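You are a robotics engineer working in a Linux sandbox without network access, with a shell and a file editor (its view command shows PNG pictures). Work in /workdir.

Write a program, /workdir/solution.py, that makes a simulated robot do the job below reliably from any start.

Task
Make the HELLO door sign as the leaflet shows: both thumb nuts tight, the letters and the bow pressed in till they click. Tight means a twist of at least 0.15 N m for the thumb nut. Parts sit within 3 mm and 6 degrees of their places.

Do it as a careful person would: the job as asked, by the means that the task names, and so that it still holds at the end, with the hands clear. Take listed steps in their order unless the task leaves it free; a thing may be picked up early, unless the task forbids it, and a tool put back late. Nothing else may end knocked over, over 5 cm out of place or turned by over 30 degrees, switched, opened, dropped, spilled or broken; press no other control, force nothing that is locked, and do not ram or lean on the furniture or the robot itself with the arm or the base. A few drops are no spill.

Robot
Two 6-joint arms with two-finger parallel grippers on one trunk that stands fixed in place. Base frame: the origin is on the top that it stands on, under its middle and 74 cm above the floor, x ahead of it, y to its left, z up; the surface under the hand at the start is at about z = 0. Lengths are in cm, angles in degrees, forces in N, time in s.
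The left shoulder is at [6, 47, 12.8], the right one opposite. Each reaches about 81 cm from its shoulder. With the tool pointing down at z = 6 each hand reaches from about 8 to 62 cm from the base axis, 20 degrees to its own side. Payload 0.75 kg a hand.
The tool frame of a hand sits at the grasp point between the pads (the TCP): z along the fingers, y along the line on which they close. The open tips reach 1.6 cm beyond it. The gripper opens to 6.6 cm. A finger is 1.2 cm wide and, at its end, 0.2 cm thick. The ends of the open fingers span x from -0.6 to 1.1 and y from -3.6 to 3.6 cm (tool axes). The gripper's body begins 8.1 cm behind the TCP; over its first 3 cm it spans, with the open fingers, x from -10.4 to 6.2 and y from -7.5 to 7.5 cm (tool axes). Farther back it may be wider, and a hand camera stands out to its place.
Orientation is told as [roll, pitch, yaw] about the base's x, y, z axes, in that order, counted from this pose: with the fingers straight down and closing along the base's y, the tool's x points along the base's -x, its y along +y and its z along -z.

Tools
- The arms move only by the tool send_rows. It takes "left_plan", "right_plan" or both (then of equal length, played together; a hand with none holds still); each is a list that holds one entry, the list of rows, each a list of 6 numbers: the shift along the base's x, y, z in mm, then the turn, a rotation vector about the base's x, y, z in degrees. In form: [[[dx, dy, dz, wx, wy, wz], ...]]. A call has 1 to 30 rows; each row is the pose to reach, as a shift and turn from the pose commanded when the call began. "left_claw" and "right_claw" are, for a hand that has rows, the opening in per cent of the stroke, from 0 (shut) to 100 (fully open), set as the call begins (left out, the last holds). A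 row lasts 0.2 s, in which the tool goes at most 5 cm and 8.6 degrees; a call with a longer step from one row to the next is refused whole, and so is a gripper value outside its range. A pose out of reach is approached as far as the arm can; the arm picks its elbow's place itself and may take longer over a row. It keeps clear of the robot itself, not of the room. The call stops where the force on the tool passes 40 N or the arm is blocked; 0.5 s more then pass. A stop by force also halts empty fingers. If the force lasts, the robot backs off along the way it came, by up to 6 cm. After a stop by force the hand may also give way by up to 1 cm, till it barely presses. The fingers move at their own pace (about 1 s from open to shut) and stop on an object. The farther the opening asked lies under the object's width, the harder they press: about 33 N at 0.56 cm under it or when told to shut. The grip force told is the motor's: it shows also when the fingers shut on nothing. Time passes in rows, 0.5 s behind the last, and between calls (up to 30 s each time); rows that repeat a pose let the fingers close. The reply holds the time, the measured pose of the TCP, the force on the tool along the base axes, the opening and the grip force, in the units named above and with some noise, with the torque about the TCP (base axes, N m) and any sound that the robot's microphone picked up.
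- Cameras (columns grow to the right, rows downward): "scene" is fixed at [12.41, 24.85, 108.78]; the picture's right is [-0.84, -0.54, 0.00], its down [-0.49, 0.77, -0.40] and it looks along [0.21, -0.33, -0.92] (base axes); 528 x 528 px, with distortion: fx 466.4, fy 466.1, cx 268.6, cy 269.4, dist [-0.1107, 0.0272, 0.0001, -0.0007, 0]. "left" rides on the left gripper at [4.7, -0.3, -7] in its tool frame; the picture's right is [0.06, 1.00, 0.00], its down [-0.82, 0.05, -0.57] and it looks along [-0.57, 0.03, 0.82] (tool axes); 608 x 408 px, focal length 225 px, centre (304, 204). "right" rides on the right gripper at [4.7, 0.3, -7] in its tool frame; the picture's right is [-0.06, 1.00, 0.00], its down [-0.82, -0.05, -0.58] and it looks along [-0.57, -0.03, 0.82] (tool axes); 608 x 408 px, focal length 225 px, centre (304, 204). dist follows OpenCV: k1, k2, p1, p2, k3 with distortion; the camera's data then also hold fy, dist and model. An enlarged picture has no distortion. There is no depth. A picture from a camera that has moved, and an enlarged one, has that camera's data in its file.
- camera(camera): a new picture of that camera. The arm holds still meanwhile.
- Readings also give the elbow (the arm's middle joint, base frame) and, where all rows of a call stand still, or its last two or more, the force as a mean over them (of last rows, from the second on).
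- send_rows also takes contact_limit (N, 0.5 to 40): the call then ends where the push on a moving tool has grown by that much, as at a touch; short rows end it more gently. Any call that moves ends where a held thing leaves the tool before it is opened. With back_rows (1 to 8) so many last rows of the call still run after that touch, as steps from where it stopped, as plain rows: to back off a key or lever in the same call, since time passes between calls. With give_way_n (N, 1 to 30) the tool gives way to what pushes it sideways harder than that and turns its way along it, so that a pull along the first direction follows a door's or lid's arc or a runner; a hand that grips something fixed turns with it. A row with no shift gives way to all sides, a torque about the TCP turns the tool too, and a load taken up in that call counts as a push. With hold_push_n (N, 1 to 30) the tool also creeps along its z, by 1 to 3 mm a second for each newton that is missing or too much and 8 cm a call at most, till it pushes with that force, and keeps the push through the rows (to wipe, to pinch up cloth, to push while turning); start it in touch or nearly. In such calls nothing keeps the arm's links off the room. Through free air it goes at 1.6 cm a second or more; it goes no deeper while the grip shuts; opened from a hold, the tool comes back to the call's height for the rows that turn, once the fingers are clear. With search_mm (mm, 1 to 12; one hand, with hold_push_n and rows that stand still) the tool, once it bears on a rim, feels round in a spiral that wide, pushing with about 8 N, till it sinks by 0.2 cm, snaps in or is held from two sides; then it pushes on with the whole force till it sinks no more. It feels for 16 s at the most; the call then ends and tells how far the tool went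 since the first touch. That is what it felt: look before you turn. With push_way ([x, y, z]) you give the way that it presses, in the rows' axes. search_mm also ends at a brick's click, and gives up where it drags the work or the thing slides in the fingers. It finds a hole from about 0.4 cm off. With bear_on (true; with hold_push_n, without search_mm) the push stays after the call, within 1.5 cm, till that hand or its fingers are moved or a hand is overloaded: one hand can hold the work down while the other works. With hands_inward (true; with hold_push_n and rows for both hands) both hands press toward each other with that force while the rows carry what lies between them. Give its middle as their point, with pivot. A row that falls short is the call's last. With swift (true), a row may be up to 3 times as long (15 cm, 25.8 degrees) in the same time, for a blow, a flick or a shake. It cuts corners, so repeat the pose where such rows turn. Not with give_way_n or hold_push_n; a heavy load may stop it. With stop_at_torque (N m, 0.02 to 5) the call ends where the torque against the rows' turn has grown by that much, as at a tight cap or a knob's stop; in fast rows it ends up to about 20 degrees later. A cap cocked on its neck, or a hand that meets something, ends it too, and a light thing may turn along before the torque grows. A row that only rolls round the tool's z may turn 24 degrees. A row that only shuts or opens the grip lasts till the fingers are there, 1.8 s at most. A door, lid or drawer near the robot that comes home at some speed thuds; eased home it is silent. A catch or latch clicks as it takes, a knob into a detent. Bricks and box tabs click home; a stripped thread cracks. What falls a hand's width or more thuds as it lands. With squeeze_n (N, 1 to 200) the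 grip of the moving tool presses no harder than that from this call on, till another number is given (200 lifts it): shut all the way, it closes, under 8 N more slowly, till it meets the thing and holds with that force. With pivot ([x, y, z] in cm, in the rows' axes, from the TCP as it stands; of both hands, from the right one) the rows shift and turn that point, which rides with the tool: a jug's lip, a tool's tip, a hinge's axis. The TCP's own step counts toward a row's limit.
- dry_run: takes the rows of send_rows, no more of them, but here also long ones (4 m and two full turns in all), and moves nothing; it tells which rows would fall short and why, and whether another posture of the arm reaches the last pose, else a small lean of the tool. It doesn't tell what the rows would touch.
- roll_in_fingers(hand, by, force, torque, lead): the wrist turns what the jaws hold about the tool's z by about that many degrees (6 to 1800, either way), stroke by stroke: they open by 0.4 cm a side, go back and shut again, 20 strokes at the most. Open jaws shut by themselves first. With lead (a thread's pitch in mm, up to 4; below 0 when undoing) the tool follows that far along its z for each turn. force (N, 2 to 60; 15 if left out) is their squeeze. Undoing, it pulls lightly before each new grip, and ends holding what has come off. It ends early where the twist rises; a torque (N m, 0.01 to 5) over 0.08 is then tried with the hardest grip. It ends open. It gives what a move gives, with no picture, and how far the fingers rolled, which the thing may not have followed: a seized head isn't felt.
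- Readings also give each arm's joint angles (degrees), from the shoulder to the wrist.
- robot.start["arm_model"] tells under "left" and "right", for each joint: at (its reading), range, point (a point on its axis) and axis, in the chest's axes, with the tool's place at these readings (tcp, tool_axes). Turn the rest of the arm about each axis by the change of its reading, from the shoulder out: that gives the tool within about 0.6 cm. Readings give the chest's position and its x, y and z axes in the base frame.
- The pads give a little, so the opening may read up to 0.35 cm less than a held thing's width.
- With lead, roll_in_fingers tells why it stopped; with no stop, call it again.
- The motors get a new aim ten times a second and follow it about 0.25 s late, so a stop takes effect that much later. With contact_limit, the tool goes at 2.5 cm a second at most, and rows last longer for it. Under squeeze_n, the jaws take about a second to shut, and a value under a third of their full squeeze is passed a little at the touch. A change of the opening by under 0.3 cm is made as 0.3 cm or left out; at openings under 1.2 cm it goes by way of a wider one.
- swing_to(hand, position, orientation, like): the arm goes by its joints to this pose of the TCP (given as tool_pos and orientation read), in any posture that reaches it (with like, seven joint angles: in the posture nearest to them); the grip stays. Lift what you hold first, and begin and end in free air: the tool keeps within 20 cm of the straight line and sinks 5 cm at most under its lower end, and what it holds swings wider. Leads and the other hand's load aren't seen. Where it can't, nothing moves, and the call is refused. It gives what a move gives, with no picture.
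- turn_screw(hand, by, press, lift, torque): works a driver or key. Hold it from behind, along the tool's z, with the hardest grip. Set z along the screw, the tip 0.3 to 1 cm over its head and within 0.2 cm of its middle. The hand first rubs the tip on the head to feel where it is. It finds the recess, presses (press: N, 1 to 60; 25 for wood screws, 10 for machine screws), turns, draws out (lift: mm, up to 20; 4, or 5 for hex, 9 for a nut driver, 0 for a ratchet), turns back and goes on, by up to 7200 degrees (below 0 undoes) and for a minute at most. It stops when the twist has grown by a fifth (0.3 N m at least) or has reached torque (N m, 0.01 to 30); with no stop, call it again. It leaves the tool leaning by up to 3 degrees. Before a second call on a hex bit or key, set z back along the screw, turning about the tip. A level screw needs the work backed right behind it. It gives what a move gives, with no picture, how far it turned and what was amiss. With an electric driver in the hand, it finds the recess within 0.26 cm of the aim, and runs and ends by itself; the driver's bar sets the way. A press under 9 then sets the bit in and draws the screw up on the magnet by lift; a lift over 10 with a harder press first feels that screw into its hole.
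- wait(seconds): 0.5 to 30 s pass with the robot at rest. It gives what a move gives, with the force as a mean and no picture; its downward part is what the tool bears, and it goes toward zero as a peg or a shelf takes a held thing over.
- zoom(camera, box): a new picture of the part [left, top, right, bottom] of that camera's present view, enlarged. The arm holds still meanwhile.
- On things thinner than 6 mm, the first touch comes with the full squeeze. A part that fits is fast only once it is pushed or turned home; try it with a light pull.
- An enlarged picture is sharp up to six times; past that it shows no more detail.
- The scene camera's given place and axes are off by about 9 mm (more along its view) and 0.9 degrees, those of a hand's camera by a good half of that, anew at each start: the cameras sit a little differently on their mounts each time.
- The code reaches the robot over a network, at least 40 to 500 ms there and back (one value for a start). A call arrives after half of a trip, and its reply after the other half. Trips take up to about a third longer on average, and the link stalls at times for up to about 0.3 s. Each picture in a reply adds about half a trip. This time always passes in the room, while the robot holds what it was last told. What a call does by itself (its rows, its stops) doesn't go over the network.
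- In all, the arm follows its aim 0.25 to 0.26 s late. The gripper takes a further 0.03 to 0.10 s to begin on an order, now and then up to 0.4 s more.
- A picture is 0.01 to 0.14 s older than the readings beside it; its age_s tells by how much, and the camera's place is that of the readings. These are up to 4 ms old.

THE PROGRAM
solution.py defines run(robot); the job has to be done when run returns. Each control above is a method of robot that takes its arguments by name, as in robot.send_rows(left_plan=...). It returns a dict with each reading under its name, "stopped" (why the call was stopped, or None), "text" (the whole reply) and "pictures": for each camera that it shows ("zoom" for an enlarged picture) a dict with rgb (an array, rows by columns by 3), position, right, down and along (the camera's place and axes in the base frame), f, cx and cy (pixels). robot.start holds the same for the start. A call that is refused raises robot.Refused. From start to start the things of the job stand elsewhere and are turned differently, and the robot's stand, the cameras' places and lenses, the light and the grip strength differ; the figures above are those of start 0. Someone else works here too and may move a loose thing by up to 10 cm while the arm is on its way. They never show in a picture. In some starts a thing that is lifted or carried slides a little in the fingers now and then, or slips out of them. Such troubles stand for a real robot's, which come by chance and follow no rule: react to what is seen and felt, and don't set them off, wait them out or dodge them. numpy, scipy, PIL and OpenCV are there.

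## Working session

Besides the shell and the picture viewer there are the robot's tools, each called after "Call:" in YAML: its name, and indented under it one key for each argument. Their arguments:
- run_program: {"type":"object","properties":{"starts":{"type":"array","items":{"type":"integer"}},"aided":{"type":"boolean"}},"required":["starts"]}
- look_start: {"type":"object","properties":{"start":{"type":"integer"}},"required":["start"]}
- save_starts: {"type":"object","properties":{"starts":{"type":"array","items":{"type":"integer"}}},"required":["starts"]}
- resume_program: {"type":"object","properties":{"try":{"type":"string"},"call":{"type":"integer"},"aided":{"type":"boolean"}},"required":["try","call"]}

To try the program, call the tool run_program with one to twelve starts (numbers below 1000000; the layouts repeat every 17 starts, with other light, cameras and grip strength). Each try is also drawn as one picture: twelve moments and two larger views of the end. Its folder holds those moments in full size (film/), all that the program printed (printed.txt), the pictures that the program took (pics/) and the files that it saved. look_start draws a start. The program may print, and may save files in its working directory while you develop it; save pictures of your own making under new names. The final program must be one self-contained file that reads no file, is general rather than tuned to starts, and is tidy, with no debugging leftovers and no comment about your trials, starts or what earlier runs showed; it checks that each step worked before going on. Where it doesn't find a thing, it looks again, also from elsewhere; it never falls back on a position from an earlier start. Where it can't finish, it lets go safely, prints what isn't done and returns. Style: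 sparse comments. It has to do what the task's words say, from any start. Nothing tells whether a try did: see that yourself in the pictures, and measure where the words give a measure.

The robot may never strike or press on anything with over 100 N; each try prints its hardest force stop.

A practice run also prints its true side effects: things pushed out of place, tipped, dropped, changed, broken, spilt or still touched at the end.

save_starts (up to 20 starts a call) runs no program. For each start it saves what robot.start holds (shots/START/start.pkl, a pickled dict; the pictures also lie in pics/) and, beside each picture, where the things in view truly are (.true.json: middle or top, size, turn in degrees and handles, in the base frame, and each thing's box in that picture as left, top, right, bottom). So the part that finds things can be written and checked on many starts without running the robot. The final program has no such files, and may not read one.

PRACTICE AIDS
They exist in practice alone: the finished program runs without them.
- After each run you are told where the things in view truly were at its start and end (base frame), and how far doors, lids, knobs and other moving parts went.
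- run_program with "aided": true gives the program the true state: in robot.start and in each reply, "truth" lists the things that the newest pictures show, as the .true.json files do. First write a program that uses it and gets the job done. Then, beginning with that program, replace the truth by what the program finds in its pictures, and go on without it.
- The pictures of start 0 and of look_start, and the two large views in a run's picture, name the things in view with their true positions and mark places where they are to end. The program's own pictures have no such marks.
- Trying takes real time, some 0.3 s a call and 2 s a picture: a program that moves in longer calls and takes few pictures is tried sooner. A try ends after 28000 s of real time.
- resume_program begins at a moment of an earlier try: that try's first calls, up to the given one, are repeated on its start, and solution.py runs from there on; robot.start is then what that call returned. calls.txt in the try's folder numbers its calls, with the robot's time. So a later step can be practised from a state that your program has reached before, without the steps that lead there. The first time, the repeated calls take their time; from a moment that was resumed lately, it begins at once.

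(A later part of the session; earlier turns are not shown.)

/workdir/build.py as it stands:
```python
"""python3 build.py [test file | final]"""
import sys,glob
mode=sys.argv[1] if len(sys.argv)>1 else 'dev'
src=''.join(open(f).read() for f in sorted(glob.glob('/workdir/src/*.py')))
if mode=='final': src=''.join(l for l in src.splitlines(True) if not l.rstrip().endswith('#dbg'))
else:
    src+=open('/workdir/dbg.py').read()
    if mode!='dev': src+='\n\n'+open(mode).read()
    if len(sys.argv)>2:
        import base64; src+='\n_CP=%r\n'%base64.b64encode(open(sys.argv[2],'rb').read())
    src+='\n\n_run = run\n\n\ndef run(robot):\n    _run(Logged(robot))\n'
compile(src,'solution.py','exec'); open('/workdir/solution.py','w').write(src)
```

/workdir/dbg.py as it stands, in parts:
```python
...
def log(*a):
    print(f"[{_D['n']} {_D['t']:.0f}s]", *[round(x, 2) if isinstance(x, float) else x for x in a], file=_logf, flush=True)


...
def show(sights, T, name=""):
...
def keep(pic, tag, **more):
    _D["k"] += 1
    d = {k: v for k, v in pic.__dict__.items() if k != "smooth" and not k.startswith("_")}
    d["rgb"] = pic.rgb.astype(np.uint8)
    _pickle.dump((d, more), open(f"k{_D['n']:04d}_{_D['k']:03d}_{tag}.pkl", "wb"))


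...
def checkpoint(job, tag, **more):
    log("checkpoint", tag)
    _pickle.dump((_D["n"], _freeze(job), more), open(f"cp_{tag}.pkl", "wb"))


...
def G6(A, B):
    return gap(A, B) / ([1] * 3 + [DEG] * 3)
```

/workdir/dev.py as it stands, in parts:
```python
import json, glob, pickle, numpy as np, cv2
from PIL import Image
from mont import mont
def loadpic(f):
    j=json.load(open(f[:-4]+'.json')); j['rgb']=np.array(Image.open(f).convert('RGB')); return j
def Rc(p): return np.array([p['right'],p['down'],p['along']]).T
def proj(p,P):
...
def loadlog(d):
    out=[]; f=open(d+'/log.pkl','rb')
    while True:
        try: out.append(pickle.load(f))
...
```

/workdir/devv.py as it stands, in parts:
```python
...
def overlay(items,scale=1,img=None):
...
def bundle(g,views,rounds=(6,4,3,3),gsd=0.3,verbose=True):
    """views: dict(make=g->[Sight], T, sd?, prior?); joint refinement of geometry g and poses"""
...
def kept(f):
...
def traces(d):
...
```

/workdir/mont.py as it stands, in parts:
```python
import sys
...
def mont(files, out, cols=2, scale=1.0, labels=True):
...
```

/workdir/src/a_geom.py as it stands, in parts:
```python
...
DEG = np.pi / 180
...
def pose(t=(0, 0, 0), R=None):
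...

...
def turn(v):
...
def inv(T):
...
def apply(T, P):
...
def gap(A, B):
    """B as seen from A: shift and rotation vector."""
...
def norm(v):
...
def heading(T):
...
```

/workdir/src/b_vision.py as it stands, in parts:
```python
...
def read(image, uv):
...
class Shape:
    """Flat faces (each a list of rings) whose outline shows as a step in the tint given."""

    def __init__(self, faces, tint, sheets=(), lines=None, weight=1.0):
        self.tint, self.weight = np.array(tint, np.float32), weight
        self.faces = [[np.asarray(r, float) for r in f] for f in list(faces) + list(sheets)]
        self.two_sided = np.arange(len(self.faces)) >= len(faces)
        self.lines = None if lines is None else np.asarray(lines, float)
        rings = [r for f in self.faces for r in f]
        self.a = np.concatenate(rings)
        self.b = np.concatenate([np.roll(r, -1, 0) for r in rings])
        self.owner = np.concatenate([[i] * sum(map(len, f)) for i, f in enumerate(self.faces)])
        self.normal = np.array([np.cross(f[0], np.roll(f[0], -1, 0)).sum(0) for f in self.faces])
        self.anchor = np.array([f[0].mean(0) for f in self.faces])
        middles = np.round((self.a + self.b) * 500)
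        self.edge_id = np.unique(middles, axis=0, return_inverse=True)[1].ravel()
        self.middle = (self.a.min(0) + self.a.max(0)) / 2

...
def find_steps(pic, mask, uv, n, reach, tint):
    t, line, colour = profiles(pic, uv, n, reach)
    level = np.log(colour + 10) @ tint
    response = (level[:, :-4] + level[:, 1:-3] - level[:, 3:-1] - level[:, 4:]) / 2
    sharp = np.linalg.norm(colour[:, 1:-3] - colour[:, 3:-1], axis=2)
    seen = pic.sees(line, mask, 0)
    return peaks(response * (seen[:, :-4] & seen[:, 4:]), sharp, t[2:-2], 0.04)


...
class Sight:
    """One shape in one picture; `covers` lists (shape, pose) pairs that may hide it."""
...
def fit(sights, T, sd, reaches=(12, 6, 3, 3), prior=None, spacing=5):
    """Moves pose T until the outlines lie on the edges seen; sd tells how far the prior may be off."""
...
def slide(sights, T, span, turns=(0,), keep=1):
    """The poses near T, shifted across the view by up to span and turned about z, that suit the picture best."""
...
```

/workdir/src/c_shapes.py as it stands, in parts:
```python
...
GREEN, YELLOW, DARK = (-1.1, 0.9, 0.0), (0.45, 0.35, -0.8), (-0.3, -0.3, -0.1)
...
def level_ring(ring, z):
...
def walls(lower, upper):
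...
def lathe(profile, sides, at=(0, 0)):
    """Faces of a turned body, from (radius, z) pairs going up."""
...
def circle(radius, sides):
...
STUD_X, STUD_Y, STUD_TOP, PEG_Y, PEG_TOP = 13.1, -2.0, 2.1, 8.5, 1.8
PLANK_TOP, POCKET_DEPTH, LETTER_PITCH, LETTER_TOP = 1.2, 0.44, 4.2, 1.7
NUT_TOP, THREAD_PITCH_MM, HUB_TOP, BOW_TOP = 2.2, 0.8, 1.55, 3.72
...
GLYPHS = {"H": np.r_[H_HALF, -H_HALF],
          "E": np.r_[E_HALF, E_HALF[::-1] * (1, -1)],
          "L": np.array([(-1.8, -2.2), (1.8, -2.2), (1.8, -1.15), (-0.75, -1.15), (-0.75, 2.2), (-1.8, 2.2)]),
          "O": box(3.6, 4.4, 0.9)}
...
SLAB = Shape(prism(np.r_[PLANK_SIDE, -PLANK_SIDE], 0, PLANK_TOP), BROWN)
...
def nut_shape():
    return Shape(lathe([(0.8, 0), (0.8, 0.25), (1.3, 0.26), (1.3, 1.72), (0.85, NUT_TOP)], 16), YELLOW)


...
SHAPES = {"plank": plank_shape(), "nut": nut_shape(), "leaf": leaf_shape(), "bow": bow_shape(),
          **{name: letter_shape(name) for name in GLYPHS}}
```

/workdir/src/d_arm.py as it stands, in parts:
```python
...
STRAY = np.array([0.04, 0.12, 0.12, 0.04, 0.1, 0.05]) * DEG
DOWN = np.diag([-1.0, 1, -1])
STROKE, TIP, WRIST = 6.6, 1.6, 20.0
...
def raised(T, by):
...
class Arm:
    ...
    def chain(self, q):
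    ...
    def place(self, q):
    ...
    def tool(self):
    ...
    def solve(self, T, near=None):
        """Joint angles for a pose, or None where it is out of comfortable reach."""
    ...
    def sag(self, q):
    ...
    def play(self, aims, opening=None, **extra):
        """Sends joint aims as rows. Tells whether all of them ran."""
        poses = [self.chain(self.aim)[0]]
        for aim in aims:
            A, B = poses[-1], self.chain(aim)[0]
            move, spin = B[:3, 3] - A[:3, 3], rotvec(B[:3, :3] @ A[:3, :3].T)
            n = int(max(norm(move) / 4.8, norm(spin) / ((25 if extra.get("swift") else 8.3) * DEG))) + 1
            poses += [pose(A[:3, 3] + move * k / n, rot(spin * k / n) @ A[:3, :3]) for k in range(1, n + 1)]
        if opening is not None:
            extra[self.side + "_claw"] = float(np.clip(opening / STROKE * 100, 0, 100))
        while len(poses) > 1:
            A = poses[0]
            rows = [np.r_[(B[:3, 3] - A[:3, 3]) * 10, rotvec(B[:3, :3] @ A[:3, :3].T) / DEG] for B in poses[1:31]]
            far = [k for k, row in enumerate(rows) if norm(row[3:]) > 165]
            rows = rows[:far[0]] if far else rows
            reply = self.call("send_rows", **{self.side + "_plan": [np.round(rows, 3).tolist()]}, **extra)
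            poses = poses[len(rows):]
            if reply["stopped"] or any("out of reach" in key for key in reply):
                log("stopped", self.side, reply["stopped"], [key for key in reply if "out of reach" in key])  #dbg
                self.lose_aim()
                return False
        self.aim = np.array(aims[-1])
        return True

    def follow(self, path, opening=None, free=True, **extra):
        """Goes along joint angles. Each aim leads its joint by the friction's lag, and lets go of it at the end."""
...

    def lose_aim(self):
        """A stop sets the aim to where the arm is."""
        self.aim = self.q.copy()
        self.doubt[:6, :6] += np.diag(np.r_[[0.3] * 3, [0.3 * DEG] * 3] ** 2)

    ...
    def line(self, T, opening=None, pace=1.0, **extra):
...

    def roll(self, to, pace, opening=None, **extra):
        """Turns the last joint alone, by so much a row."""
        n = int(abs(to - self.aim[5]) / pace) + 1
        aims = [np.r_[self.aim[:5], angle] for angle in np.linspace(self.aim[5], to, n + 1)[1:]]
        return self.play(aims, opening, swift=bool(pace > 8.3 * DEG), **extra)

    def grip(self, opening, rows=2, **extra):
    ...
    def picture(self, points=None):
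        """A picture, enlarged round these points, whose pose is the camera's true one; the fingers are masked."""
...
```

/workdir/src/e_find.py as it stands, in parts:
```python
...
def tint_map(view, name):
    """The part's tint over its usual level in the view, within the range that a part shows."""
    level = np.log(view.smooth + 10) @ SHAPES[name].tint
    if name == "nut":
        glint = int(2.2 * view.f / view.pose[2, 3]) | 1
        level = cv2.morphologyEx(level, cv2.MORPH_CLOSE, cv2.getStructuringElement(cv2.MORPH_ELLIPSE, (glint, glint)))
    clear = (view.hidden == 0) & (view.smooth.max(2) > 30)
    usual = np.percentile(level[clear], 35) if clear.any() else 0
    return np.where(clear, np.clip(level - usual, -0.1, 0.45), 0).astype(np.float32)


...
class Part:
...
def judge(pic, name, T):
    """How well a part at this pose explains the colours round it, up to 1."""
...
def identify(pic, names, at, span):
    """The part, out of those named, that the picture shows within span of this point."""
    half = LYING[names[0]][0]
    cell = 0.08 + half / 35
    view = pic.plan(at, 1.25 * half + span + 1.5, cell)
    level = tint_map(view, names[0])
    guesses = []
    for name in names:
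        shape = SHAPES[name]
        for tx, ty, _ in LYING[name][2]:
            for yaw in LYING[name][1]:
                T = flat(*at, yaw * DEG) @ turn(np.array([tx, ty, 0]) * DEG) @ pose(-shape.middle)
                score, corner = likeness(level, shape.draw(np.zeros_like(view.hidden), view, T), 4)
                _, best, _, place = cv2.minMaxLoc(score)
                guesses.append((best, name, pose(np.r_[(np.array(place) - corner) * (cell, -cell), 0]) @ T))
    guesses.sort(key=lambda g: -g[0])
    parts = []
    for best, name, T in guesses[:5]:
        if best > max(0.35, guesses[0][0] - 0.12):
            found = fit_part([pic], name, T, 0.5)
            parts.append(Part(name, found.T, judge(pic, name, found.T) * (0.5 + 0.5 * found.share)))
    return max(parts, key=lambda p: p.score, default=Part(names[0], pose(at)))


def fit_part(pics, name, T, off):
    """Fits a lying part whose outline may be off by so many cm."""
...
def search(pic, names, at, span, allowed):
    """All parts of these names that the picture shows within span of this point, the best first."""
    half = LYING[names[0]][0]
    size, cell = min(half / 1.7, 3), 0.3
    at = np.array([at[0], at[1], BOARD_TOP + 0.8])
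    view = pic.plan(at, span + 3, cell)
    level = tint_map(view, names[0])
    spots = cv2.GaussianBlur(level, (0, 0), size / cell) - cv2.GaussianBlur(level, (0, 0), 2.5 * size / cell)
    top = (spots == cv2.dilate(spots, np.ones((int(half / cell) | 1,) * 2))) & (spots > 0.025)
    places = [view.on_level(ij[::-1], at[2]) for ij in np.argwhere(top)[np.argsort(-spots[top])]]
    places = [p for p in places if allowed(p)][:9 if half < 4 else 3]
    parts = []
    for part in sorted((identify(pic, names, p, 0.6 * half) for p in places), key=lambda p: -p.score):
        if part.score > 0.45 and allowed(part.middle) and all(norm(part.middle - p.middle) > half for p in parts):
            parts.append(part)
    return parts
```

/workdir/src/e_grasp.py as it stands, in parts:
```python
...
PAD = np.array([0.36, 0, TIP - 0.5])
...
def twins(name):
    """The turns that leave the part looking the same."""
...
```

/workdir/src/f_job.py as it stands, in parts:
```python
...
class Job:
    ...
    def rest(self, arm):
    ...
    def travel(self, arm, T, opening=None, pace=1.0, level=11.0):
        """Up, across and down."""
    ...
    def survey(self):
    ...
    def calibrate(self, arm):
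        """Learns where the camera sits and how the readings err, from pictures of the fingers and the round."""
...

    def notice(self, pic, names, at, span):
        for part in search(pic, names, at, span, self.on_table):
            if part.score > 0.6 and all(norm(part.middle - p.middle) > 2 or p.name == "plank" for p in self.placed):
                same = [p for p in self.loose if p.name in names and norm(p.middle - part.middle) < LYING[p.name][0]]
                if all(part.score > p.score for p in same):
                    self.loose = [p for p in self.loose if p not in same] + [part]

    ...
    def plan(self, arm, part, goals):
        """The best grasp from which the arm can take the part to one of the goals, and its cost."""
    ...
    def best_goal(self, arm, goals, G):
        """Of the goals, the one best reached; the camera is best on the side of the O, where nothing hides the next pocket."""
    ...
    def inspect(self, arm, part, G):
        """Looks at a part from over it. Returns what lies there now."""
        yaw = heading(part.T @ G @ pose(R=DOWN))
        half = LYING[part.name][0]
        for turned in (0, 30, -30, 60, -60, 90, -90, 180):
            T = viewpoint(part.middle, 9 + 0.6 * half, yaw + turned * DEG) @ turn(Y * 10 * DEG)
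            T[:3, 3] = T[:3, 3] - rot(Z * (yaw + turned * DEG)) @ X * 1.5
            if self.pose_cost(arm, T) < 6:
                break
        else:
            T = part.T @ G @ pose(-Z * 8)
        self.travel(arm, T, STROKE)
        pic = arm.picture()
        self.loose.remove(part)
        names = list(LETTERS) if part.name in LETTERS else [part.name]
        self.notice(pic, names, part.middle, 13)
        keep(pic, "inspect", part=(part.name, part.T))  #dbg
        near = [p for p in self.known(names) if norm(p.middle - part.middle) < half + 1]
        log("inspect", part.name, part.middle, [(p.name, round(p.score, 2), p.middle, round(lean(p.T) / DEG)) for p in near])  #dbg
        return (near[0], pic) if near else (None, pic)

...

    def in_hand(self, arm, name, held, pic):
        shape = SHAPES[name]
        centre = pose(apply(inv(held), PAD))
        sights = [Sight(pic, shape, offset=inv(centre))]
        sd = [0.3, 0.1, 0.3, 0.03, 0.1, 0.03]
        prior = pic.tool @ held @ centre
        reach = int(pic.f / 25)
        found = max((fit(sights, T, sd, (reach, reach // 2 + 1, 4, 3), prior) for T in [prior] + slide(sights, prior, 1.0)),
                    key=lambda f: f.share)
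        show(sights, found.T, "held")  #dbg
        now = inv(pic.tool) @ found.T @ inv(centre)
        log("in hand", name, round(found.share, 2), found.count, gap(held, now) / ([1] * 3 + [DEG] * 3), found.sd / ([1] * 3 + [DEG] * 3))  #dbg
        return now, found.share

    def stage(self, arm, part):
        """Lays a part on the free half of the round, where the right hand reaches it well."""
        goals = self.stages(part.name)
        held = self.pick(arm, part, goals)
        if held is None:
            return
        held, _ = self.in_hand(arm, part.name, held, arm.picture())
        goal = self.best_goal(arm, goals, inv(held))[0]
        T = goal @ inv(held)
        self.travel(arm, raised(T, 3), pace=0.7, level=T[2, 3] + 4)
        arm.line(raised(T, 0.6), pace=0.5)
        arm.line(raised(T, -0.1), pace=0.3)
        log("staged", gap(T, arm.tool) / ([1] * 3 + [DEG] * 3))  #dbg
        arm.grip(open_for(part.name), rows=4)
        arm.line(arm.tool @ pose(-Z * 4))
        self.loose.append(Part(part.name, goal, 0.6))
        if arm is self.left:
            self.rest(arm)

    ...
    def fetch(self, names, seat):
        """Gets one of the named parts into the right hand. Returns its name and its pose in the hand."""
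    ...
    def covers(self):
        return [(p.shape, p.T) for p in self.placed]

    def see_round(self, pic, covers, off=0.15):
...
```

```bash
cd /workdir && cat > an6.py <<'E'
from devv import *
S=np.r_[1,1,1,[DEG]*3]
for d in sys.argv[1:]:
    print(''.join(l[:170]+('\n' if len(l)>170 else '') for l in open(d+'/log.txt').readlines()[6:]))
    tr=traces(d); rms=lambda v:(np.sqrt(np.mean(np.square(v),0))).round(2)
    F=[t for t in tr if t[1]=='follow']
    print('long',rms([t[-1]/S for t in F if norm(t[4]-t[3])>.15]),'short',rms([t[-1]/S for t in F if norm(t[4]-t[3])<.15]))
    for k in ('line','j2','creep'): print(k,rms([t[-1]/S for t in tr if t[1]==k]),'mean',np.mean([t[-1]/S for t in tr if t[1]==k],0).round(2))
    print('creep q',np.mean([t[2]/DEG for t in tr if t[1]=='creep'],0),np.std([t[2]/DEG for t in tr if t[1]=='creep'],0))
    n=[t[0] for t in tr if t[1]=='stop'][0]
    print('delta before',sum(t[-1] for t in tr if t[1]=='learn' and t[0]<n)/S,'after',sum(t[-1] for t in tr if t[1]=='learn' and t[0]>n)/S)
E
python3 an6.py runs/013_start*
```

```text
[77 163s] roll [-0.05 -0.06  0.  ] 0.28
[78 165s] roll [-0.01  0.03  0.03] 0.02
[79 167s] roll [0.01 0.03 0.04] 0.04
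[80 168s] roll [0.01 0.   0.04] 0.11
[81 170s] roll [-0.01  0.02  0.04] 0.11
[115 243s]   <send_rows> stopped in row 1 (right hand): the force on the tool changed by as much as was asked; the commanded pose now lies on the row's line, as far along
[115 243s] stopped right stopped in row 1 (right hand): the force on the tool changed by as much as was asked; the commanded pose now lies on the row's line, as far along
[115 243s] stop
[139 302s] roll [0.07 0.07 0.04] 0.24
[140 303s] roll [0.06 0.06 0.06] 0.22
[141 305s] roll [0.08 0.09 0.07] 0.34
[142 307s] roll [0.11 0.08 0.08] 0.31
[143 308s] roll [0.05 0.05 0.09] 0.19
[143 308s] [0.11 1.22 0.36 0.06 0.14 0.13] [3.48 3.1 ]

long [0.1  0.06 0.42 0.29 0.37 0.09] short [0.07 0.06 0.15 0.18 0.17 0.1 ]
line [0.08 0.08 0.14 0.22 0.22 0.04] mean [-0.03 -0.03 -0.05  0.1  -0.1  -0.01]
j2 [0.05 0.05 0.23 0.24 0.23 0.02] mean [ 0.   -0.02 -0.13  0.06 -0.01 -0.01]
creep [0.06 0.04 0.11 0.11 0.14 0.05] mean [-0.03 -0.03 -0.06  0.08 -0.08  0.03]
creep q [-0.032 -0.107  0.066  0.007 -0.062 -0.007] [0.032 0.043 0.224 0.049 0.205 0.017]
delta before [ 0.008 -0.007 -0.083  0.004  0.04   0.007] after [ 0.224  0.305  1.179  1.474 -1.393  0.054]
[77 154s] roll [0.1  0.08 0.16] 0.14
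[78 155s] roll [0.08 0.16 0.16] 0.21
[79 157s] roll [0.05 0.15 0.16] 0.07
[80 159s] roll [0.07 0.18 0.18] 0.19
[81 160s] roll [0.11 0.19 0.18] 0.22
[115 229s]   <send_rows> stopped in row 1 (right hand): the force on the tool changed by as much as was asked; the commanded pose now lies on the row's line, as far along
[115 229s] stopped right stopped in row 1 (right hand): the force on the tool changed by as much as was asked; the commanded pose now lies on the row's line, as far along
[115 229s] stop
[139 284s] roll [ 0.1  -0.07 -0.06] 0.13
[140 285s] roll [ 0.09 -0.07 -0.07] 0.12
[141 287s] roll [ 0.1  -0.11 -0.05] 0.04
[142 288s] roll [ 0.1  -0.07  0.11] 0.18
[143 290s] roll [ 0.08 -0.09  0.13] 0.2
[143 290s] [0.11 1.17 0.32 0.07 0.15 0.16] [3.27 3.73]

long [0.09 0.08 0.41 0.27 0.36 0.14] short [0.07 0.06 0.19 0.16 0.18 0.1 ]
line [0.07 0.05 0.17 0.18 0.22 0.07] mean [-0.01 -0.01  0.05  0.04 -0.07 -0.02]
j2 [0.04 0.05 0.27 0.21 0.24 0.06] mean [-0.   -0.02 -0.17  0.11 -0.12  0.  ]
creep [0.06 0.04 0.13 0.11 0.14 0.05] mean [ 0.02  0.   -0.08 -0.03  0.   -0.02]
creep q [-0.005 -0.026 -0.113  0.023  0.031 -0.03 ] [0.045 0.049 0.156 0.047 0.065 0.051]
delta before [ 0.036  0.004 -0.064  0.033  0.063 -0.01 ] after [ 0.168  0.233  1.073  1.112 -1.115 -0.004]
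```

```bash
cd /workdir && python3 - <<'E'
from devv import *
L=loadlog('runs/013_start0'); print([r['stopped'] for n,k,r in L if r.get('stopped')])
fs=sorted(glob.glob('runs/011_start0/k*hoverz.pkl')+glob.glob('runs/011_start0/k*down.pkl')+glob.glob('runs/011_start0/k*rolled.pkl')[:1])
held=pickle.load(open('runs/011_start0/cp_nut.pkl','rb'))[2]['held']
def nut(g,N):
    rings=[level_ring(circle(r,2*N)*np.where(np.arange(2*N)%2,g[0],1)[:,None],z) for r,z in ((g[1],g[2]),(g[1],g[3]),(g[4],2.2))]
    return Shape([[rings[-1]],[rings[0][::-1]]]+walls(*rings[:2])+walls(*rings[1:]),YELLOW)
g=[.94,1.3,.26,1.72,.87]
pics=[kept(f) for f in fs[:2]]
H=pose(held[:3,3],DOWN)
for N in (16,18,20,24):
    sh=nut(g,N)
    print(N,[round(max(fit([Sight(p,sh)],p.tool@H@turn(Z*a*2*np.pi/N/5),[.3,.1,.3,.005,.005,.1],(12,6,3,3)).share for a in range(5)),2) for p in pics])
ims=[]
for p in pics:
    v=p.plan((p.tool@H)[:3,3]+Z*2.2,1.7,.007); ims.append(v.rgb.astype(np.uint8))
mont(ims,'v/a.png',2,1)
E
```

```text
["stopped in row 1 (right hand): the force on the tool changed by as much as was asked; the commanded pose now lies on the row's line, as far along as the tool got"]
16 [0.53, 0.52]
18 [0.52, 0.5]
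20 [0.55, 0.51]
24 [0.59, 0.61]
```

View /workdir/v/a.png

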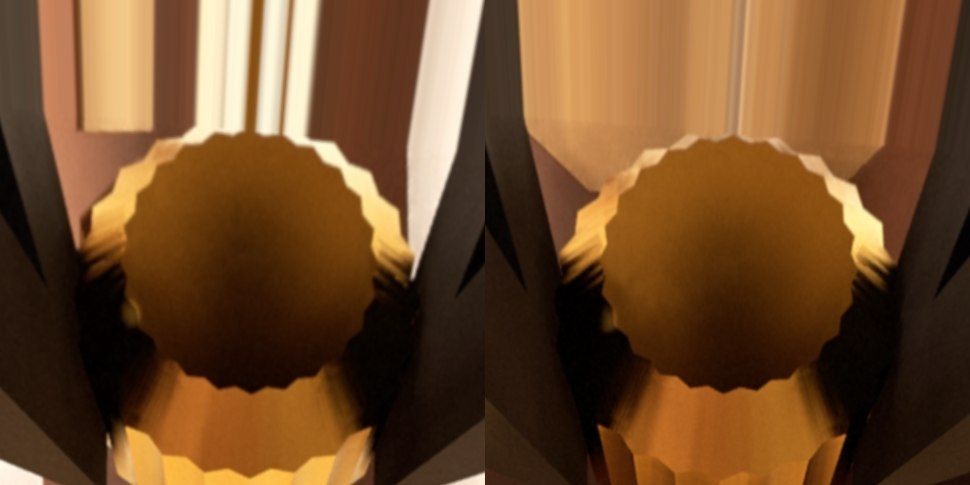

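```bash
cd /workdir && python3 - <<'E'
from devv import *
fs=sorted(glob.glob('runs/011_start0/k*hoverz.pkl')+glob.glob('runs/011_start0/k*down.pkl')+glob.glob('runs/011_start0/k*rolled.pkl')[:2])
held=pickle.load(open('runs/011_start0/cp_nut.pkl','rb'))[2]['held']
N=24
def nut(g):
    rings=[level_ring(circle(r,2*N)*np.where(np.arange(2*N)%2,g[0],1)[:,None],z) for r,z in ((1.3,g[1]),(1.3,g[2]),(g[3],2.2))]
    return Shape([[rings[-1]],[rings[0][::-1]]]+walls(*rings[:2])+walls(*rings[1:]),YELLOW)
g=[.95,.26,1.72,.93]
H=pose(held[:3,3],DOWN); views=[]
for i,f in enumerate(fs):
    p=kept(f); sh=nut(g); T=p.tool@H if i<2 else p.tool@H@pose((0,0,.6))
    F=max((fit([Sight(p,sh)],U@turn(Z*a*2*np.pi/N/4),[.3,.3,.3,.005 if i<2 else .05,.005 if i<2 else .05,.1],(16,8,4,3)) for a in range(4) for U in [T]+slide([Sight(p,sh)],T,.8)),key=lambda f:f.share)
    views.append(dict(make=lambda g,p=p:[Sight(p,nut(g))],T=F.T,sd=[.3,.3,.3,.005 if i<2 else .05,.005 if i<2 else .05,.1]))
g=bundle(g,views,gsd=.1)
for v,f in zip(views,fs): print((inv(kept(f).tool)@v['T'])[:3,3])
mont([overlay([(v['S'][0],v['T'])]) for v in views],'v/a.png',2,1)
E
```

```text
g [0.958 0.289 1.678 0.912] 
sd [0.003 0.037 0.034 0.029] 
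share [0.63 0.68 0.41 0.52]
[-0.133 -0.004  2.269]
[-0.067 -0.011  2.231]
[0.271 0.352 1.742]
[0.3   0.373 1.758]
```

View /workdir/v/a.png

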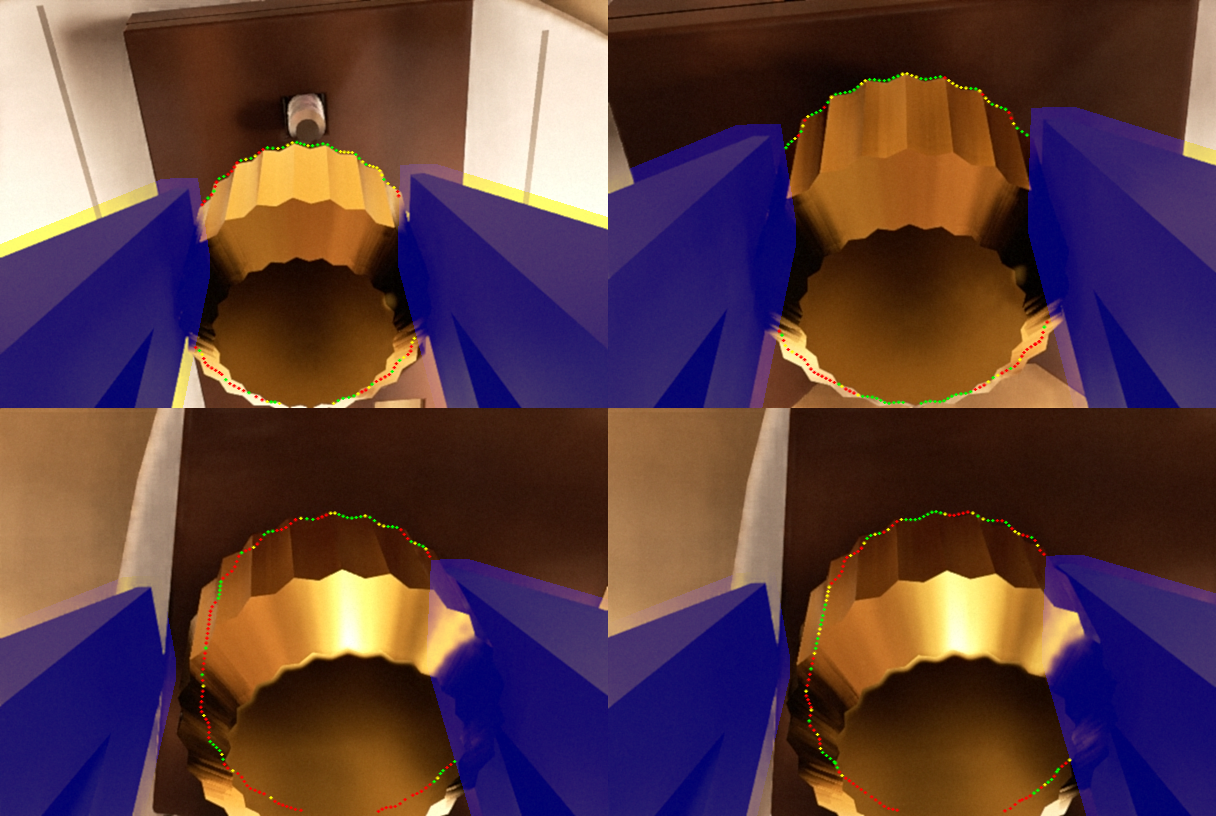

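```bash
cd /workdir && python3 - <<'E'
s=open('src/b_vision.py').read()
s=s.replace('''    """Flat faces (each a list of rings) whose outline shows as a step in the tint given."""''','''    """Flat faces (each a list of rings) whose outline shows as a step in the tint given (None: in any)."""''')
s=s.replace("self.tint, self.weight = np.array(tint, np.float32), weight","self.tint, self.weight = tint and np.array(tint, np.float32), weight")
s=s.replace('''    level = np.log(colour + 10) @ tint
    response = (level[:, :-4] + level[:, 1:-3] - level[:, 3:-1] - level[:, 4:]) / 2
''','''    level = np.log(colour + 10)
    drop = (level[:, :-4] + level[:, 1:-3] - level[:, 3:-1] - level[:, 4:]) / 2
    response = np.linalg.norm(drop, axis=2) / 3 if tint is None else drop @ tint
''')
open('src/b_vision.py','w').write(s)
E
python3 - <<'E'
from devv import *
fs=sorted(glob.glob('runs/011_start0/k*hoverz.pkl')+glob.glob('runs/011_start0/k*down.pkl')+glob.glob('runs/011_start0/k*rolled.pkl')[:1])
held=pickle.load(open('runs/011_start0/cp_nut.pkl','rb'))[2]['held']
def nut(g,N):
    rings=[level_ring(circle(r,2*N)*np.where(np.arange(2*N)%2,g[0],1)[:,None],z) for r,z in ((1.3,g[1]),(1.3,g[2]),(g[3],2.2))]
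    return [Shape([[rings[-1]],[rings[0][::-1]]]+walls(*rings[:2])+walls(*rings[1:]),None),Shape([[rings[-1]]],None),Shape([[rings[-1]],[rings[1][::-1]]]+walls(*rings[1:]),None)]
H=pose(held[:3,3],DOWN)
for N in (18,24,22,20):
  g=[.95,.26,1.72,.91]; views=[]
  for i,f in enumerate(fs):
    p=kept(f); S=[Sight(p,s) for s in nut(g,N)]; T=p.tool@H if i<2 else p.tool@pose((.3,.3,1.5),DOWN)
    sd=[.3,.3,.3,.005 if i<2 else .05,.005 if i<2 else .05,.1]
    F=max((fit(S,T@turn(Z*a*2*np.pi/N/4),sd,(24,16,8,4,3)) for a in range(4)),key=lambda f:f.share)
    views.append(dict(make=lambda g,p=p:[Sight(p,s) for s in nut(g,N)],T=F.T,sd=sd))
  print(N); g=bundle(g,views,gsd=.1)
  print([(inv(kept(f).tool)@v['T'])[:3,3] for v,f in zip(views,fs)])
mont([overlay([(s,v['T']) for s in v['S']]) for v in views],'v/a.png',3,.8)
E
```

```text
18
g [0.959 0.272 1.724 0.907] 
sd [0.002 0.016 0.005 0.002] 
share [0.63 0.51 0.6 ]
[array([-0.104,  0.001,  2.089]), array([-0.034, -0.007,  2.104]), array([0.525, 0.302, 0.961])]
24
g [0.952 0.365 1.759 0.899] 
sd [0.001 0.011 0.004 0.001] 
share [0.84 0.77 0.88]
[array([-0.079,  0.008,  2.087]), array([ 0.016, -0.015,  2.1  ]), array([0.562, 0.295, 0.936])]
22
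g [0.953 0.228 1.724 0.912] 
sd [0.002 0.014 0.005 0.002] 
share [0.64 0.58 0.56]
[array([-0.132,  0.021,  2.106]), array([-0.067, -0.001,  2.177]), array([0.441, 0.281, 1.212])]
20
g [0.964 0.269 1.727 0.91 ] 
sd [0.002 0.016 0.004 0.002] 
share [0.63 0.56 0.56]
[array([-0.09 ,  0.005,  2.08 ]), array([-0.067,  0.004,  2.197]), array([0.537, 0.269, 1.054])]
```

View /workdir/v/a.png

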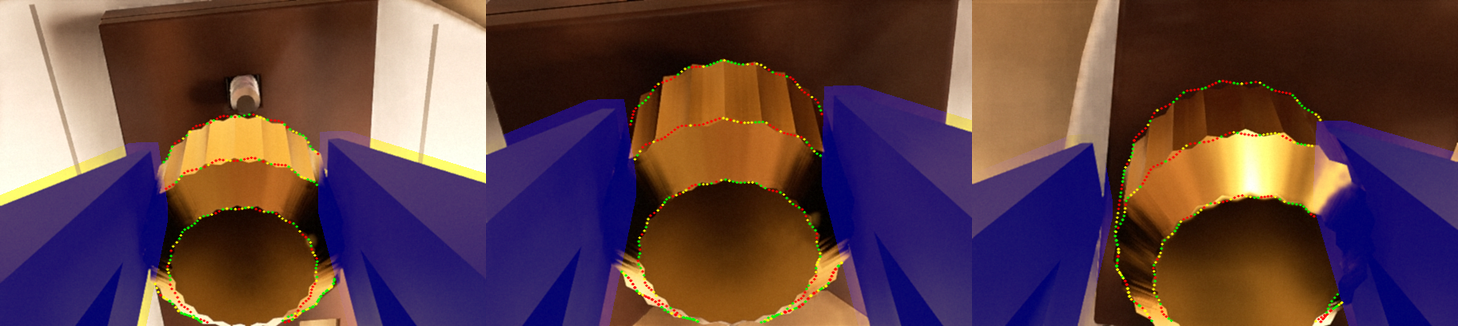

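```bash
cd /workdir && python3 - <<'E'
s=open('src/c_shapes.py').read()
s=s.replace('''    return Shape(lathe([(0.8, 0), (0.8, 0.25), (1.3, 0.26), (1.3, 1.72), (0.85, NUT_TOP)], 16), YELLOW)
''','''    return Shape(lathe([(0.8, 0), (1.28, 0.35), (1.28, 1.76), (0.89, NUT_TOP)], 16), YELLOW)


def knurl_shapes():
    """The nut from close by: its outline, and those of its cone and its top."""
    star = circle(1, 48) * np.tile([1, 0.95], 24)[:, None]
    foot, neck, top = (level_ring(star * r, z) for r, z in ((1.3, 0.35), (1.3, 1.76), (0.9, NUT_TOP)))
    cone = [[top]] + walls(neck, top)
    return [Shape(faces, None) for faces in (cone + walls(foot, neck), cone, [[top]])]
''')
s+='''CLOSE = {"plank": [SHAPES["plank"]], "nut": knurl_shapes(), "bow": [SHAPES["bow"]],
         **{name: [SHAPES[name], Shape(SHAPES[name].faces[:1], None, weight=0.5)] for name in ("leaf", *GLYPHS)}}
STUD_END = Shape(lathe([(0.25, PLANK_TOP), (0.25, STUD_TOP - 0.1), (0.17, STUD_TOP)], 12), None)
'''
open('src/c_shapes.py','w').write(s)

s=open('src/d_arm.py').read()
s=s.replace('''                self.lose_aim()
                return False''','''                self.lose_aim("now the measured" in reply["text"])
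                return False''')
s=s.replace('''    def lose_aim(self):
        """A stop sets the aim to where the arm is."""
        self.aim = self.q.copy()
''','''    def lose_aim(self, reset):
        """A stop leaves the aim near the arm, or resets it to the arm's very place."""
        self.aim = self.q - (0 if reset else self.sag(self.q))
''')
s=s.replace('''    def roll(self''','''    def sunk(self, q, held, z):
        """The joints once the shoulder alone has brought the held part to this height."""
        for _ in range(2):
            q = q + SHOULDER * (z - (self.place(q) @ held)[2, 3]) / self.chain(q)[1][2, 1]
        return q

    def line_up(self, goal, held, within, half, tries=12):
        """Hovers so that the shoulder alone, which strays least, would lower the held part onto the goal."""
        for left in range(tries, -1, -1):
            q = self.sunk(self.q, held, goal[2, 3])
            miss = gap(self.place(q) @ held, goal)
            height = (self.tool @ held)[2, 3] - goal[2, 3]
            level = 0.2 < height < 0.85 and norm(miss[3:5]) < 0.7 * DEG
            off = np.abs(miss[:2]).max() + half * abs(miss[5])
            if not left or level and off < within * (1.8 - 0.8 * left / tries):
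                return miss
            if level:
                effect = np.array([gap(self.place(q) @ held, self.place(q + 1e-3 * e) @ held) / 1e-3 for e in np.eye(6)]).T
                effect = effect[[0, 1, 5]][:, [0, 4, 5]] * [[1], [1], [half + 0.5]]
                change = np.linalg.solve(effect, miss[[0, 1, 5]] * (1, 1, half + 0.5))
                worth = np.abs(change) * np.linalg.norm(effect, axis=0) > 0.4 * within
                self.follow([self.q + np.eye(6)[:, [0, 4, 5]] @ (change * worth)])
            else:
                q = self.solve(goal @ inv(held), self.q)
                if q is None:
                    return None
                q = self.sunk(q, held, goal[2, 3] + 0.55)
                self.follow([(self.q + q) / 2, q])

    def roll(self''')
s=s.replace("DOWN = np.diag","SHOULDER = np.eye(6)[1]\nDOWN = np.diag")
open('src/d_arm.py','w').write(s)

s=open('src/f_job.py').read()
a=s.index("    def in_hand("); b=s.index("    def stage(")
s=s[:a]+'''    def in_hand(self, name, held, pic):
        """Where the part sits in the fingers now, and how well its outline fits there."""
        centre = pose(apply(inv(held), PAD))
        sights = [Sight(pic, shape, offset=inv(centre)) for shape in CLOSE[name]]
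        sd = [0.2, 0.2, 0.2, 0.04, 0.04, 0.1]
        prior = pic.tool @ held @ centre
        reach = int(pic.f / 40) + 4
        spins = [inv(centre) @ turn(Z * a * DEG) @ centre for a in ((0, -5, 5) if name == "nut" else (0,))]
        found = max((fit(sights, prior @ S, sd, (reach, reach // 2 + 1, 4, 3)) for S in spins), key=lambda f: f.share)
        if found.share < 0.75:
            moved = slide([Sight(pic, SHAPES[name], offset=inv(centre))], prior, 1.5)[0]
            found = max([found] + [fit(sights, moved @ S, np.multiply(sd, 3), (2 * reach, reach, reach // 2 + 1, 4, 3))
                                   for S in spins], key=lambda f: f.share)
        show(sights, found.T, "held")  #dbg
        now = inv(pic.tool) @ found.T @ inv(centre)
        log("in hand", name, round(found.share, 2), found.count, G6(held, now), found.sd[3:] / DEG)  #dbg
        return now, found.share

'''+s[b:]
s=s.replace("self.in_hand(arm, part.name, held, arm.picture())","self.in_hand(part.name, held, arm.picture())")
s=s.replace("return [(p.shape, p.T) for p in self.placed]",'return [(SLAB if p.name == "plank" else p.shape, p.T) for p in self.placed]')
open('src/f_job.py','w').write(s)
E
cat > x7.py <<'E'
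def run(robot):
    j=Job(robot); j.survey()
    j.calibrate(j.right); j.rest(j.right)
    j.calibrate(j.left); j.rest(j.left)
    a=j.right; seat=pose((0,STUD_Y,0))
    name,held=j.fetch(['plank'],lambda n: j.round@seat)
    held,_=j.in_hand('plank',held,a.picture())
    a.line(raised(j.round@seat@inv(held),3.2),pace=.6)
    pic=a.picture(); held,_=j.in_hand('plank',held,pic)
    R=j.see_round(pic,[(SLAB,pic.tool@held)]).T; goal=R@seat
    log('lined',a.line_up(raised(goal,2.1),held,.06,13))
    a.follow([a.sunk(a.q,held,goal[2,3]+1.5)],free=False); log('down',G6(goal,a.tool@held))
    a.line(raised(goal@inv(held),-.2),pace=.2,free=False); log('down',G6(goal,a.tool@held))
    a.grip(STROKE,rows=4); a.line(raised(a.tool,5))
    j.placed.append(Part('plank',goal)); j.rest(a)
    seat=lambda n: j.round@pose((STUD_X,STUD_Y,PLANK_TOP))
    name,held=j.fetch(['nut'],seat)
    pts=lambda T,r: apply(T,level_ring(circle(r,8),1))
    goal=j.best_goal(a,[seat(name)@S for S in twins(name)],inv(held))[0]
    j.travel(a,raised(goal@inv(held),5.5),level=9)
    checkpoint(j,'nut',held=held,goal=goal)
    rng=np.random.default_rng(0)
    for k in range(10):
        pic=a.picture(np.r_[pts(a.tool@held,2),pts(goal,2)]); keep(pic,'hoverz')
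        held,_=j.in_hand(name,held,pic)
        S=[Sight(pic,STUD_END,[(SHAPES[name],pic.tool@held)],pose(-Z*PLANK_TOP))]
        f=fit(S,goal,[.2,.2,.03,.002,.002,.002],(12,6,3,3),spacing=2); show(S,f.T,'stud')
        log('stud',round(f.share,2),f.count,G6(goal,f.T)[:3]); g=f.T
        d=np.r_[rng.uniform(-.12,.12,2),0]
        miss=a.line_up(raised(g@pose(d),.9),held,.1,0)
        q=a.sunk(a.q,held,g[2,3]+.9); e=G6(g,a.place(q)@held)
        q=a.sunk(a.q,held,g[2,3]+.1); a.follow([a.q+(q-a.q)*s for s in (.33,.66,1)],free=False)
        log('PECK expected',e,'got',G6(g,a.tool@held),a.force)
        a.line(raised(goal@inv(held),2),pace=.3,free=False)
        a.line(raised(goal@inv(held),5.5))
E
python3 build.py x7.py
```

```text
(no output)
```

Call:
run_program:
  starts: [2]

```text
start 2: the program crashed; ended at 82 s after 52 calls; force stops 0; side effects: none; picture: runs/014_start2/film.png
truly, at the start (base frame, cm): sign plank middle [50.5, 20.5, 1.5], turned -90.0 degrees; leaf spray middle [39.5, 21.0, 1.7], turned -86.0 degrees; thumb nut middle [36.0, -34.4, 2.0], turned -151.0 degrees; thumb nut middle [32.8, -42.9, 2.0], turned 10.0 degrees; h-shaped letter middle [28.2, -49.3, 1.8], turned -95.0 degrees; e-shaped letter middle [37.3, -27.8, 1.8], turned 97.0 degrees; l-shaped letter middle [50.7, -51.9, 1.8], turned -113.0 degrees; l-shaped letter middle [18.1, -42.1, 0.9], turned -168.0 degrees; o-shaped letter middle [42.0, -41.6, 1.8], turned 52.0 degrees; yellow bow middle [24.7, 22.6, 2.2], turned 178.0 degrees
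truly, at the end (base frame, cm): sign plank middle [50.5, 20.5, 1.5], turned -90.0 degrees; leaf spray middle [39.5, 21.0, 1.7], turned -86.0 degrees; thumb nut middle [36.0, -34.4, 2.0], turned -151.0 degrees; thumb nut middle [32.8, -42.9, 2.0], turned 10.0 degrees; h-shaped letter middle [28.2, -49.3, 1.8], turned -95.0 degrees; e-shaped letter middle [37.3, -27.8, 1.8], turned 97.0 degrees; l-shaped letter middle [50.7, -51.9, 1.8], turned -113.0 degrees; l-shaped letter middle [18.1, -42.1, 0.9], turned -168.0 degrees; o-shaped letter middle [42.0, -41.6, 1.8], turned 52.0 degrees; yellow bow middle [24.7, 22.6, 2.2], turned 178.0 degrees; door round middle [38.4, -9.0, 2.5], turned -90.0 degrees; sign board middle [38.0, -9.0, 1.4], turned -90.0 degrees; door sign leaflet middle [67.5, -17.4, 13.3], turned -88.0 degrees
Traceback (most recent call last):
  File "solution.py", line 1432, in run
    _run(Logged(robot))
    ~~~~^^^^^^^^^^^^^^^
  File "solution.py", line 1396, in run
    name,held=j.fetch(['plank'],lambda n: j.round@seat)
              ~~~~~~~^^^^^^^^^^^^^^^^^^^^^^^^^^^^^^^^^^
  File "solution.py", line 1273, in fetch
    raise Trouble(f"the {' or '.join(names)} could not be picked up")
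<run_path>.Trouble: the plank could not be picked up
```

```bash
cd /workdir && d=runs/014_start2; tail -n +12 $d/log.txt | cut -c1-170; python3 mont.py v/a.png 3 0.8 $(ls $d/o*stud.jpg | head -3) $(ls $d/o*held.jpg | tail -3)
```

```text
[21 41s] known [('plank', 0.84, array([51.82, 18.87,  0.71])), ('leaf', 0.82, array([40.4 , 19.  ,  2.29])), ('bow', 0.79, array([26.02, 21.62,  2.15]))]
[24 48s] inspect plank [51.82 18.87  0.71] []
[25 48s] known [('bow', 0.79, array([26.02, 21.62,  2.15])), ('plank', 0.68, array([51.79, 18.84,  0.78])), ('leaf', 0.83, array([40.4, 19. ,  2.3]))]
[28 53s] inspect plank [51.79 18.84  0.78] []
[29 53s] known [('bow', 0.79, array([26.02, 21.62,  2.15])), ('plank', 0.67, array([51.79, 18.84,  0.78])), ('leaf', 0.83, array([40.41, 19.02,  2.26]))]
[32 57s] inspect plank [51.79 18.84  0.78] []
[33 57s] known [('bow', 0.79, array([26.02, 21.62,  2.15])), ('leaf', 0.83, array([40.41, 19.02,  2.26])), ('plank', 0.68, array([51.8 , 18.86,  0.75]))]
[36 62s] inspect plank [51.8  18.86  0.75] []
[37 62s] known [('bow', 0.79, array([26.02, 21.62,  2.15])), ('leaf', 0.83, array([40.41, 19.02,  2.26])), ('plank', 0.68, array([51.79, 18.84,  0.78]))]
[40 67s] inspect plank [51.79 18.84  0.78] []
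[41 67s] known [('bow', 0.79, array([26.02, 21.62,  2.15])), ('leaf', 0.83, array([40.41, 19.02,  2.26])), ('plank', 0.68, array([51.79, 18.84,  0.8 ]))]
[44 72s] inspect plank [51.79 18.84  0.8 ] []
[45 72s] known [('bow', 0.79, array([26.02, 21.62,  2.15])), ('leaf', 0.83, array([40.41, 19.02,  2.26])), ('plank', 0.68, array([51.8 , 18.85,  0.77]))]
[48 77s] inspect plank [51.8  18.85  0.77] []
[49 77s] known [('bow', 0.79, array([26.02, 21.62,  2.15])), ('leaf', 0.83, array([40.41, 19.02,  2.26])), ('plank', 0.67, array([51.82, 18.88,  0.69]))]
[52 82s] inspect plank [51.82 18.88  0.69] []ls: cannot access 'runs/014_start2/o*stud.jpg': No such file or directory
ls: cannot access 'runs/014_start2/o*held.jpg': No such file or directory
Traceback (most recent call last):
  File "/workdir/mont.py", line 14, in <module>
    mont(sys.argv[4:],sys.argv[1],int(sys.argv[2]),float(sys.argv[3]))
    ~~~~^^^^^^^^^^^^^^^^^^^^^^^^^^^^^^^^^^^^^^^^^^^^^^^^^^^^^^^^^^^^^^
  File "/workdir/mont.py", line 6, in mont
    w=max(i.width for i in ims);h=max(i.height for i in ims)
ValueError: max() iterable argument is empty
```

View /workdir/v/a.png

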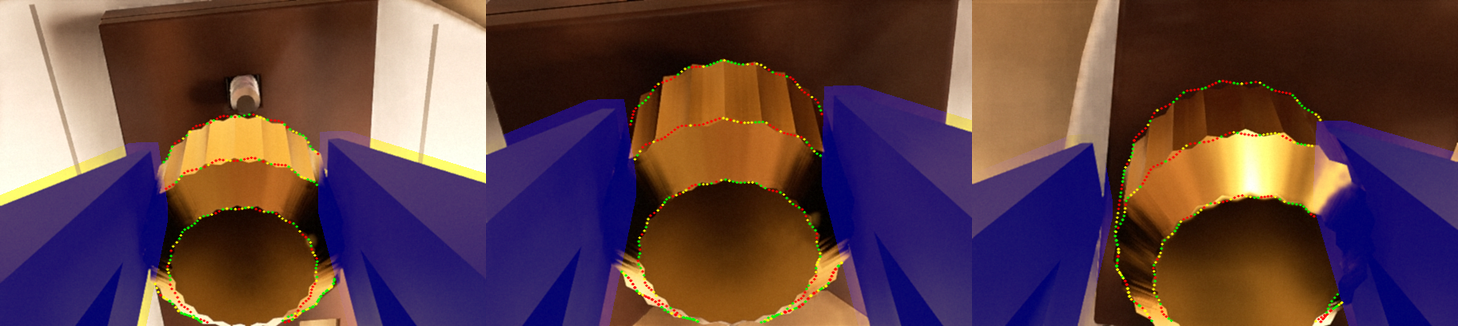

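```bash
cd /workdir && python3 - <<'E'
from devv import *
f=sorted(glob.glob('runs/014_start2/k*inspect.pkl'))[0]; p=kept(f); name,T=p.more['part']
at=apply(T,SHAPES[name].middle); v=p.plan(at,25,.12)
print([(round(q.score,2),q.middle) for q in search(p,[name],at,13,lambda x:True)])
q=identify(p,[name],np.r_[at[:2],1.7],9); print(q.score,q.middle,heading(q.T)/DEG)
F=fit_part([p],name,T,1.5); print(F.share,judge(p,name,F.T),F.T[:3,3])
mont([overlay([(Sight(p,SHAPES[name]),F.T)]),v.rgb.astype(np.uint8),np.dstack([(tint_map(v,name)+.1)*460]*3).astype(np.uint8)],'v/a.png',3,.8)
E
```

```text
[(0.6, array([51.472, 18.876,  1.483]))]
0.5994190126187136 [51.472 18.876  1.483] -90.9678643077979
0.9551251853916239 0.6108929514884949 [51.47  18.878  0.876]
```

View /workdir/v/a.png

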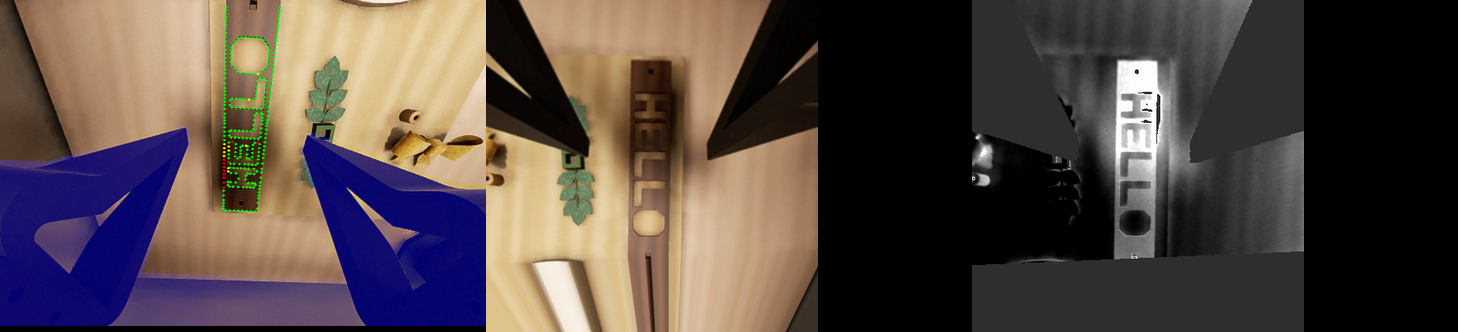

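```bash
cd /workdir && python3 - <<'E'
s=open('src/e_find.py').read()
s=s.replace("judge(pic, name, found.T) * (0.5 + 0.5 * found.share)","(judge(pic, name, found.T) + found.share) / 2")
s=s.replace("part.score > 0.45 and","part.score > 0.6 and").replace("view.smooth.max(2) > 30","view.smooth.max(2) > 22")
open('src/e_find.py','w').write(s)
s=open('src/f_job.py').read()
s=s.replace("def notice(self, pic, names, at, span):","def notice(self, pic, names, at, span, least=0.72):").replace("part.score > 0.6 and all","part.score > least and all").replace("self.notice(pic, names, part.middle, 13)","self.notice(pic, names, part.middle, 13, 0.66)")
open('src/f_job.py','w').write(s)
E
OMP_NUM_THREADS=1 python3 g_det.py | grep -v MISS | cut -c1-70; python3 build.py x7.py
```

```text
plank scene 9 [0.74  0.868 0.92 ] t 0.6
plank hand 11 [0.9  0.91 0.92] t 0.6
leaf scene 9 [0.86 0.86 0.89] t 0.3
leaf hand 11 [0.84 0.85 0.87] t 0.3
bow scene 9 [0.83  0.854 0.88 ] t 0.7
bow hand 6 [0.61  0.725 0.86 ] t 0.7
nut scene 16 [0.89 0.92 0.94] t 0.2
nut hand 24 [0.82  0.903 0.95 ] t 0.2
H scene 8 [0.92  0.934 0.94 ] t 1.2
H hand 12 [0.84  0.864 0.915] t 1.2
E scene 7 [0.93 0.93 0.93] t 1.2
E hand 13 [0.84 0.87 0.9 ] t 1.2
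L scene 17 [0.81  0.898 0.95 ] t 1.2
L hand 29 [0.9  0.91 0.94] t 1.2
O scene 8 [0.92  0.934 0.95 ] t 1.2
O hand 13 [0.86  0.912 0.93 ] t 1.2
0 handR nut FALSE 0.63 nut -80 1 0 [ 23.1 -17.2   1.6] 0.1
0 handR L WRONG 0.85 H -176 2 0 [ 55.7 -33.8   1.6] 1.1
0 handR L WRONG 0.63 L 170 4 0 [ 56.5 -43.9   1.7] 1.1
10 handR nut FALSE 0.63 nut 34 0 0 [ 22.3 -27.9   2. ] 0.1
10 handR L WRONG 0.7 L -77 1 18 [ 17.4 -36.9   1.7] 0.5
12 handR nut FALSE 0.61 nut -22 0 0 [ 24.4 -28.7   1.8] 0.1
12 handR L WRONG 0.8 O -106 3 0 [ 51.4 -37.9   1.7] 1.1
15 sceneR L WRONG 0.65 E -4 7 18 [ 42.8 -53.8   1.6] 0.8
15 handR L WRONG 0.72 H 90 2 0 [ 53.8 -46.1   1.7] 0.6
```

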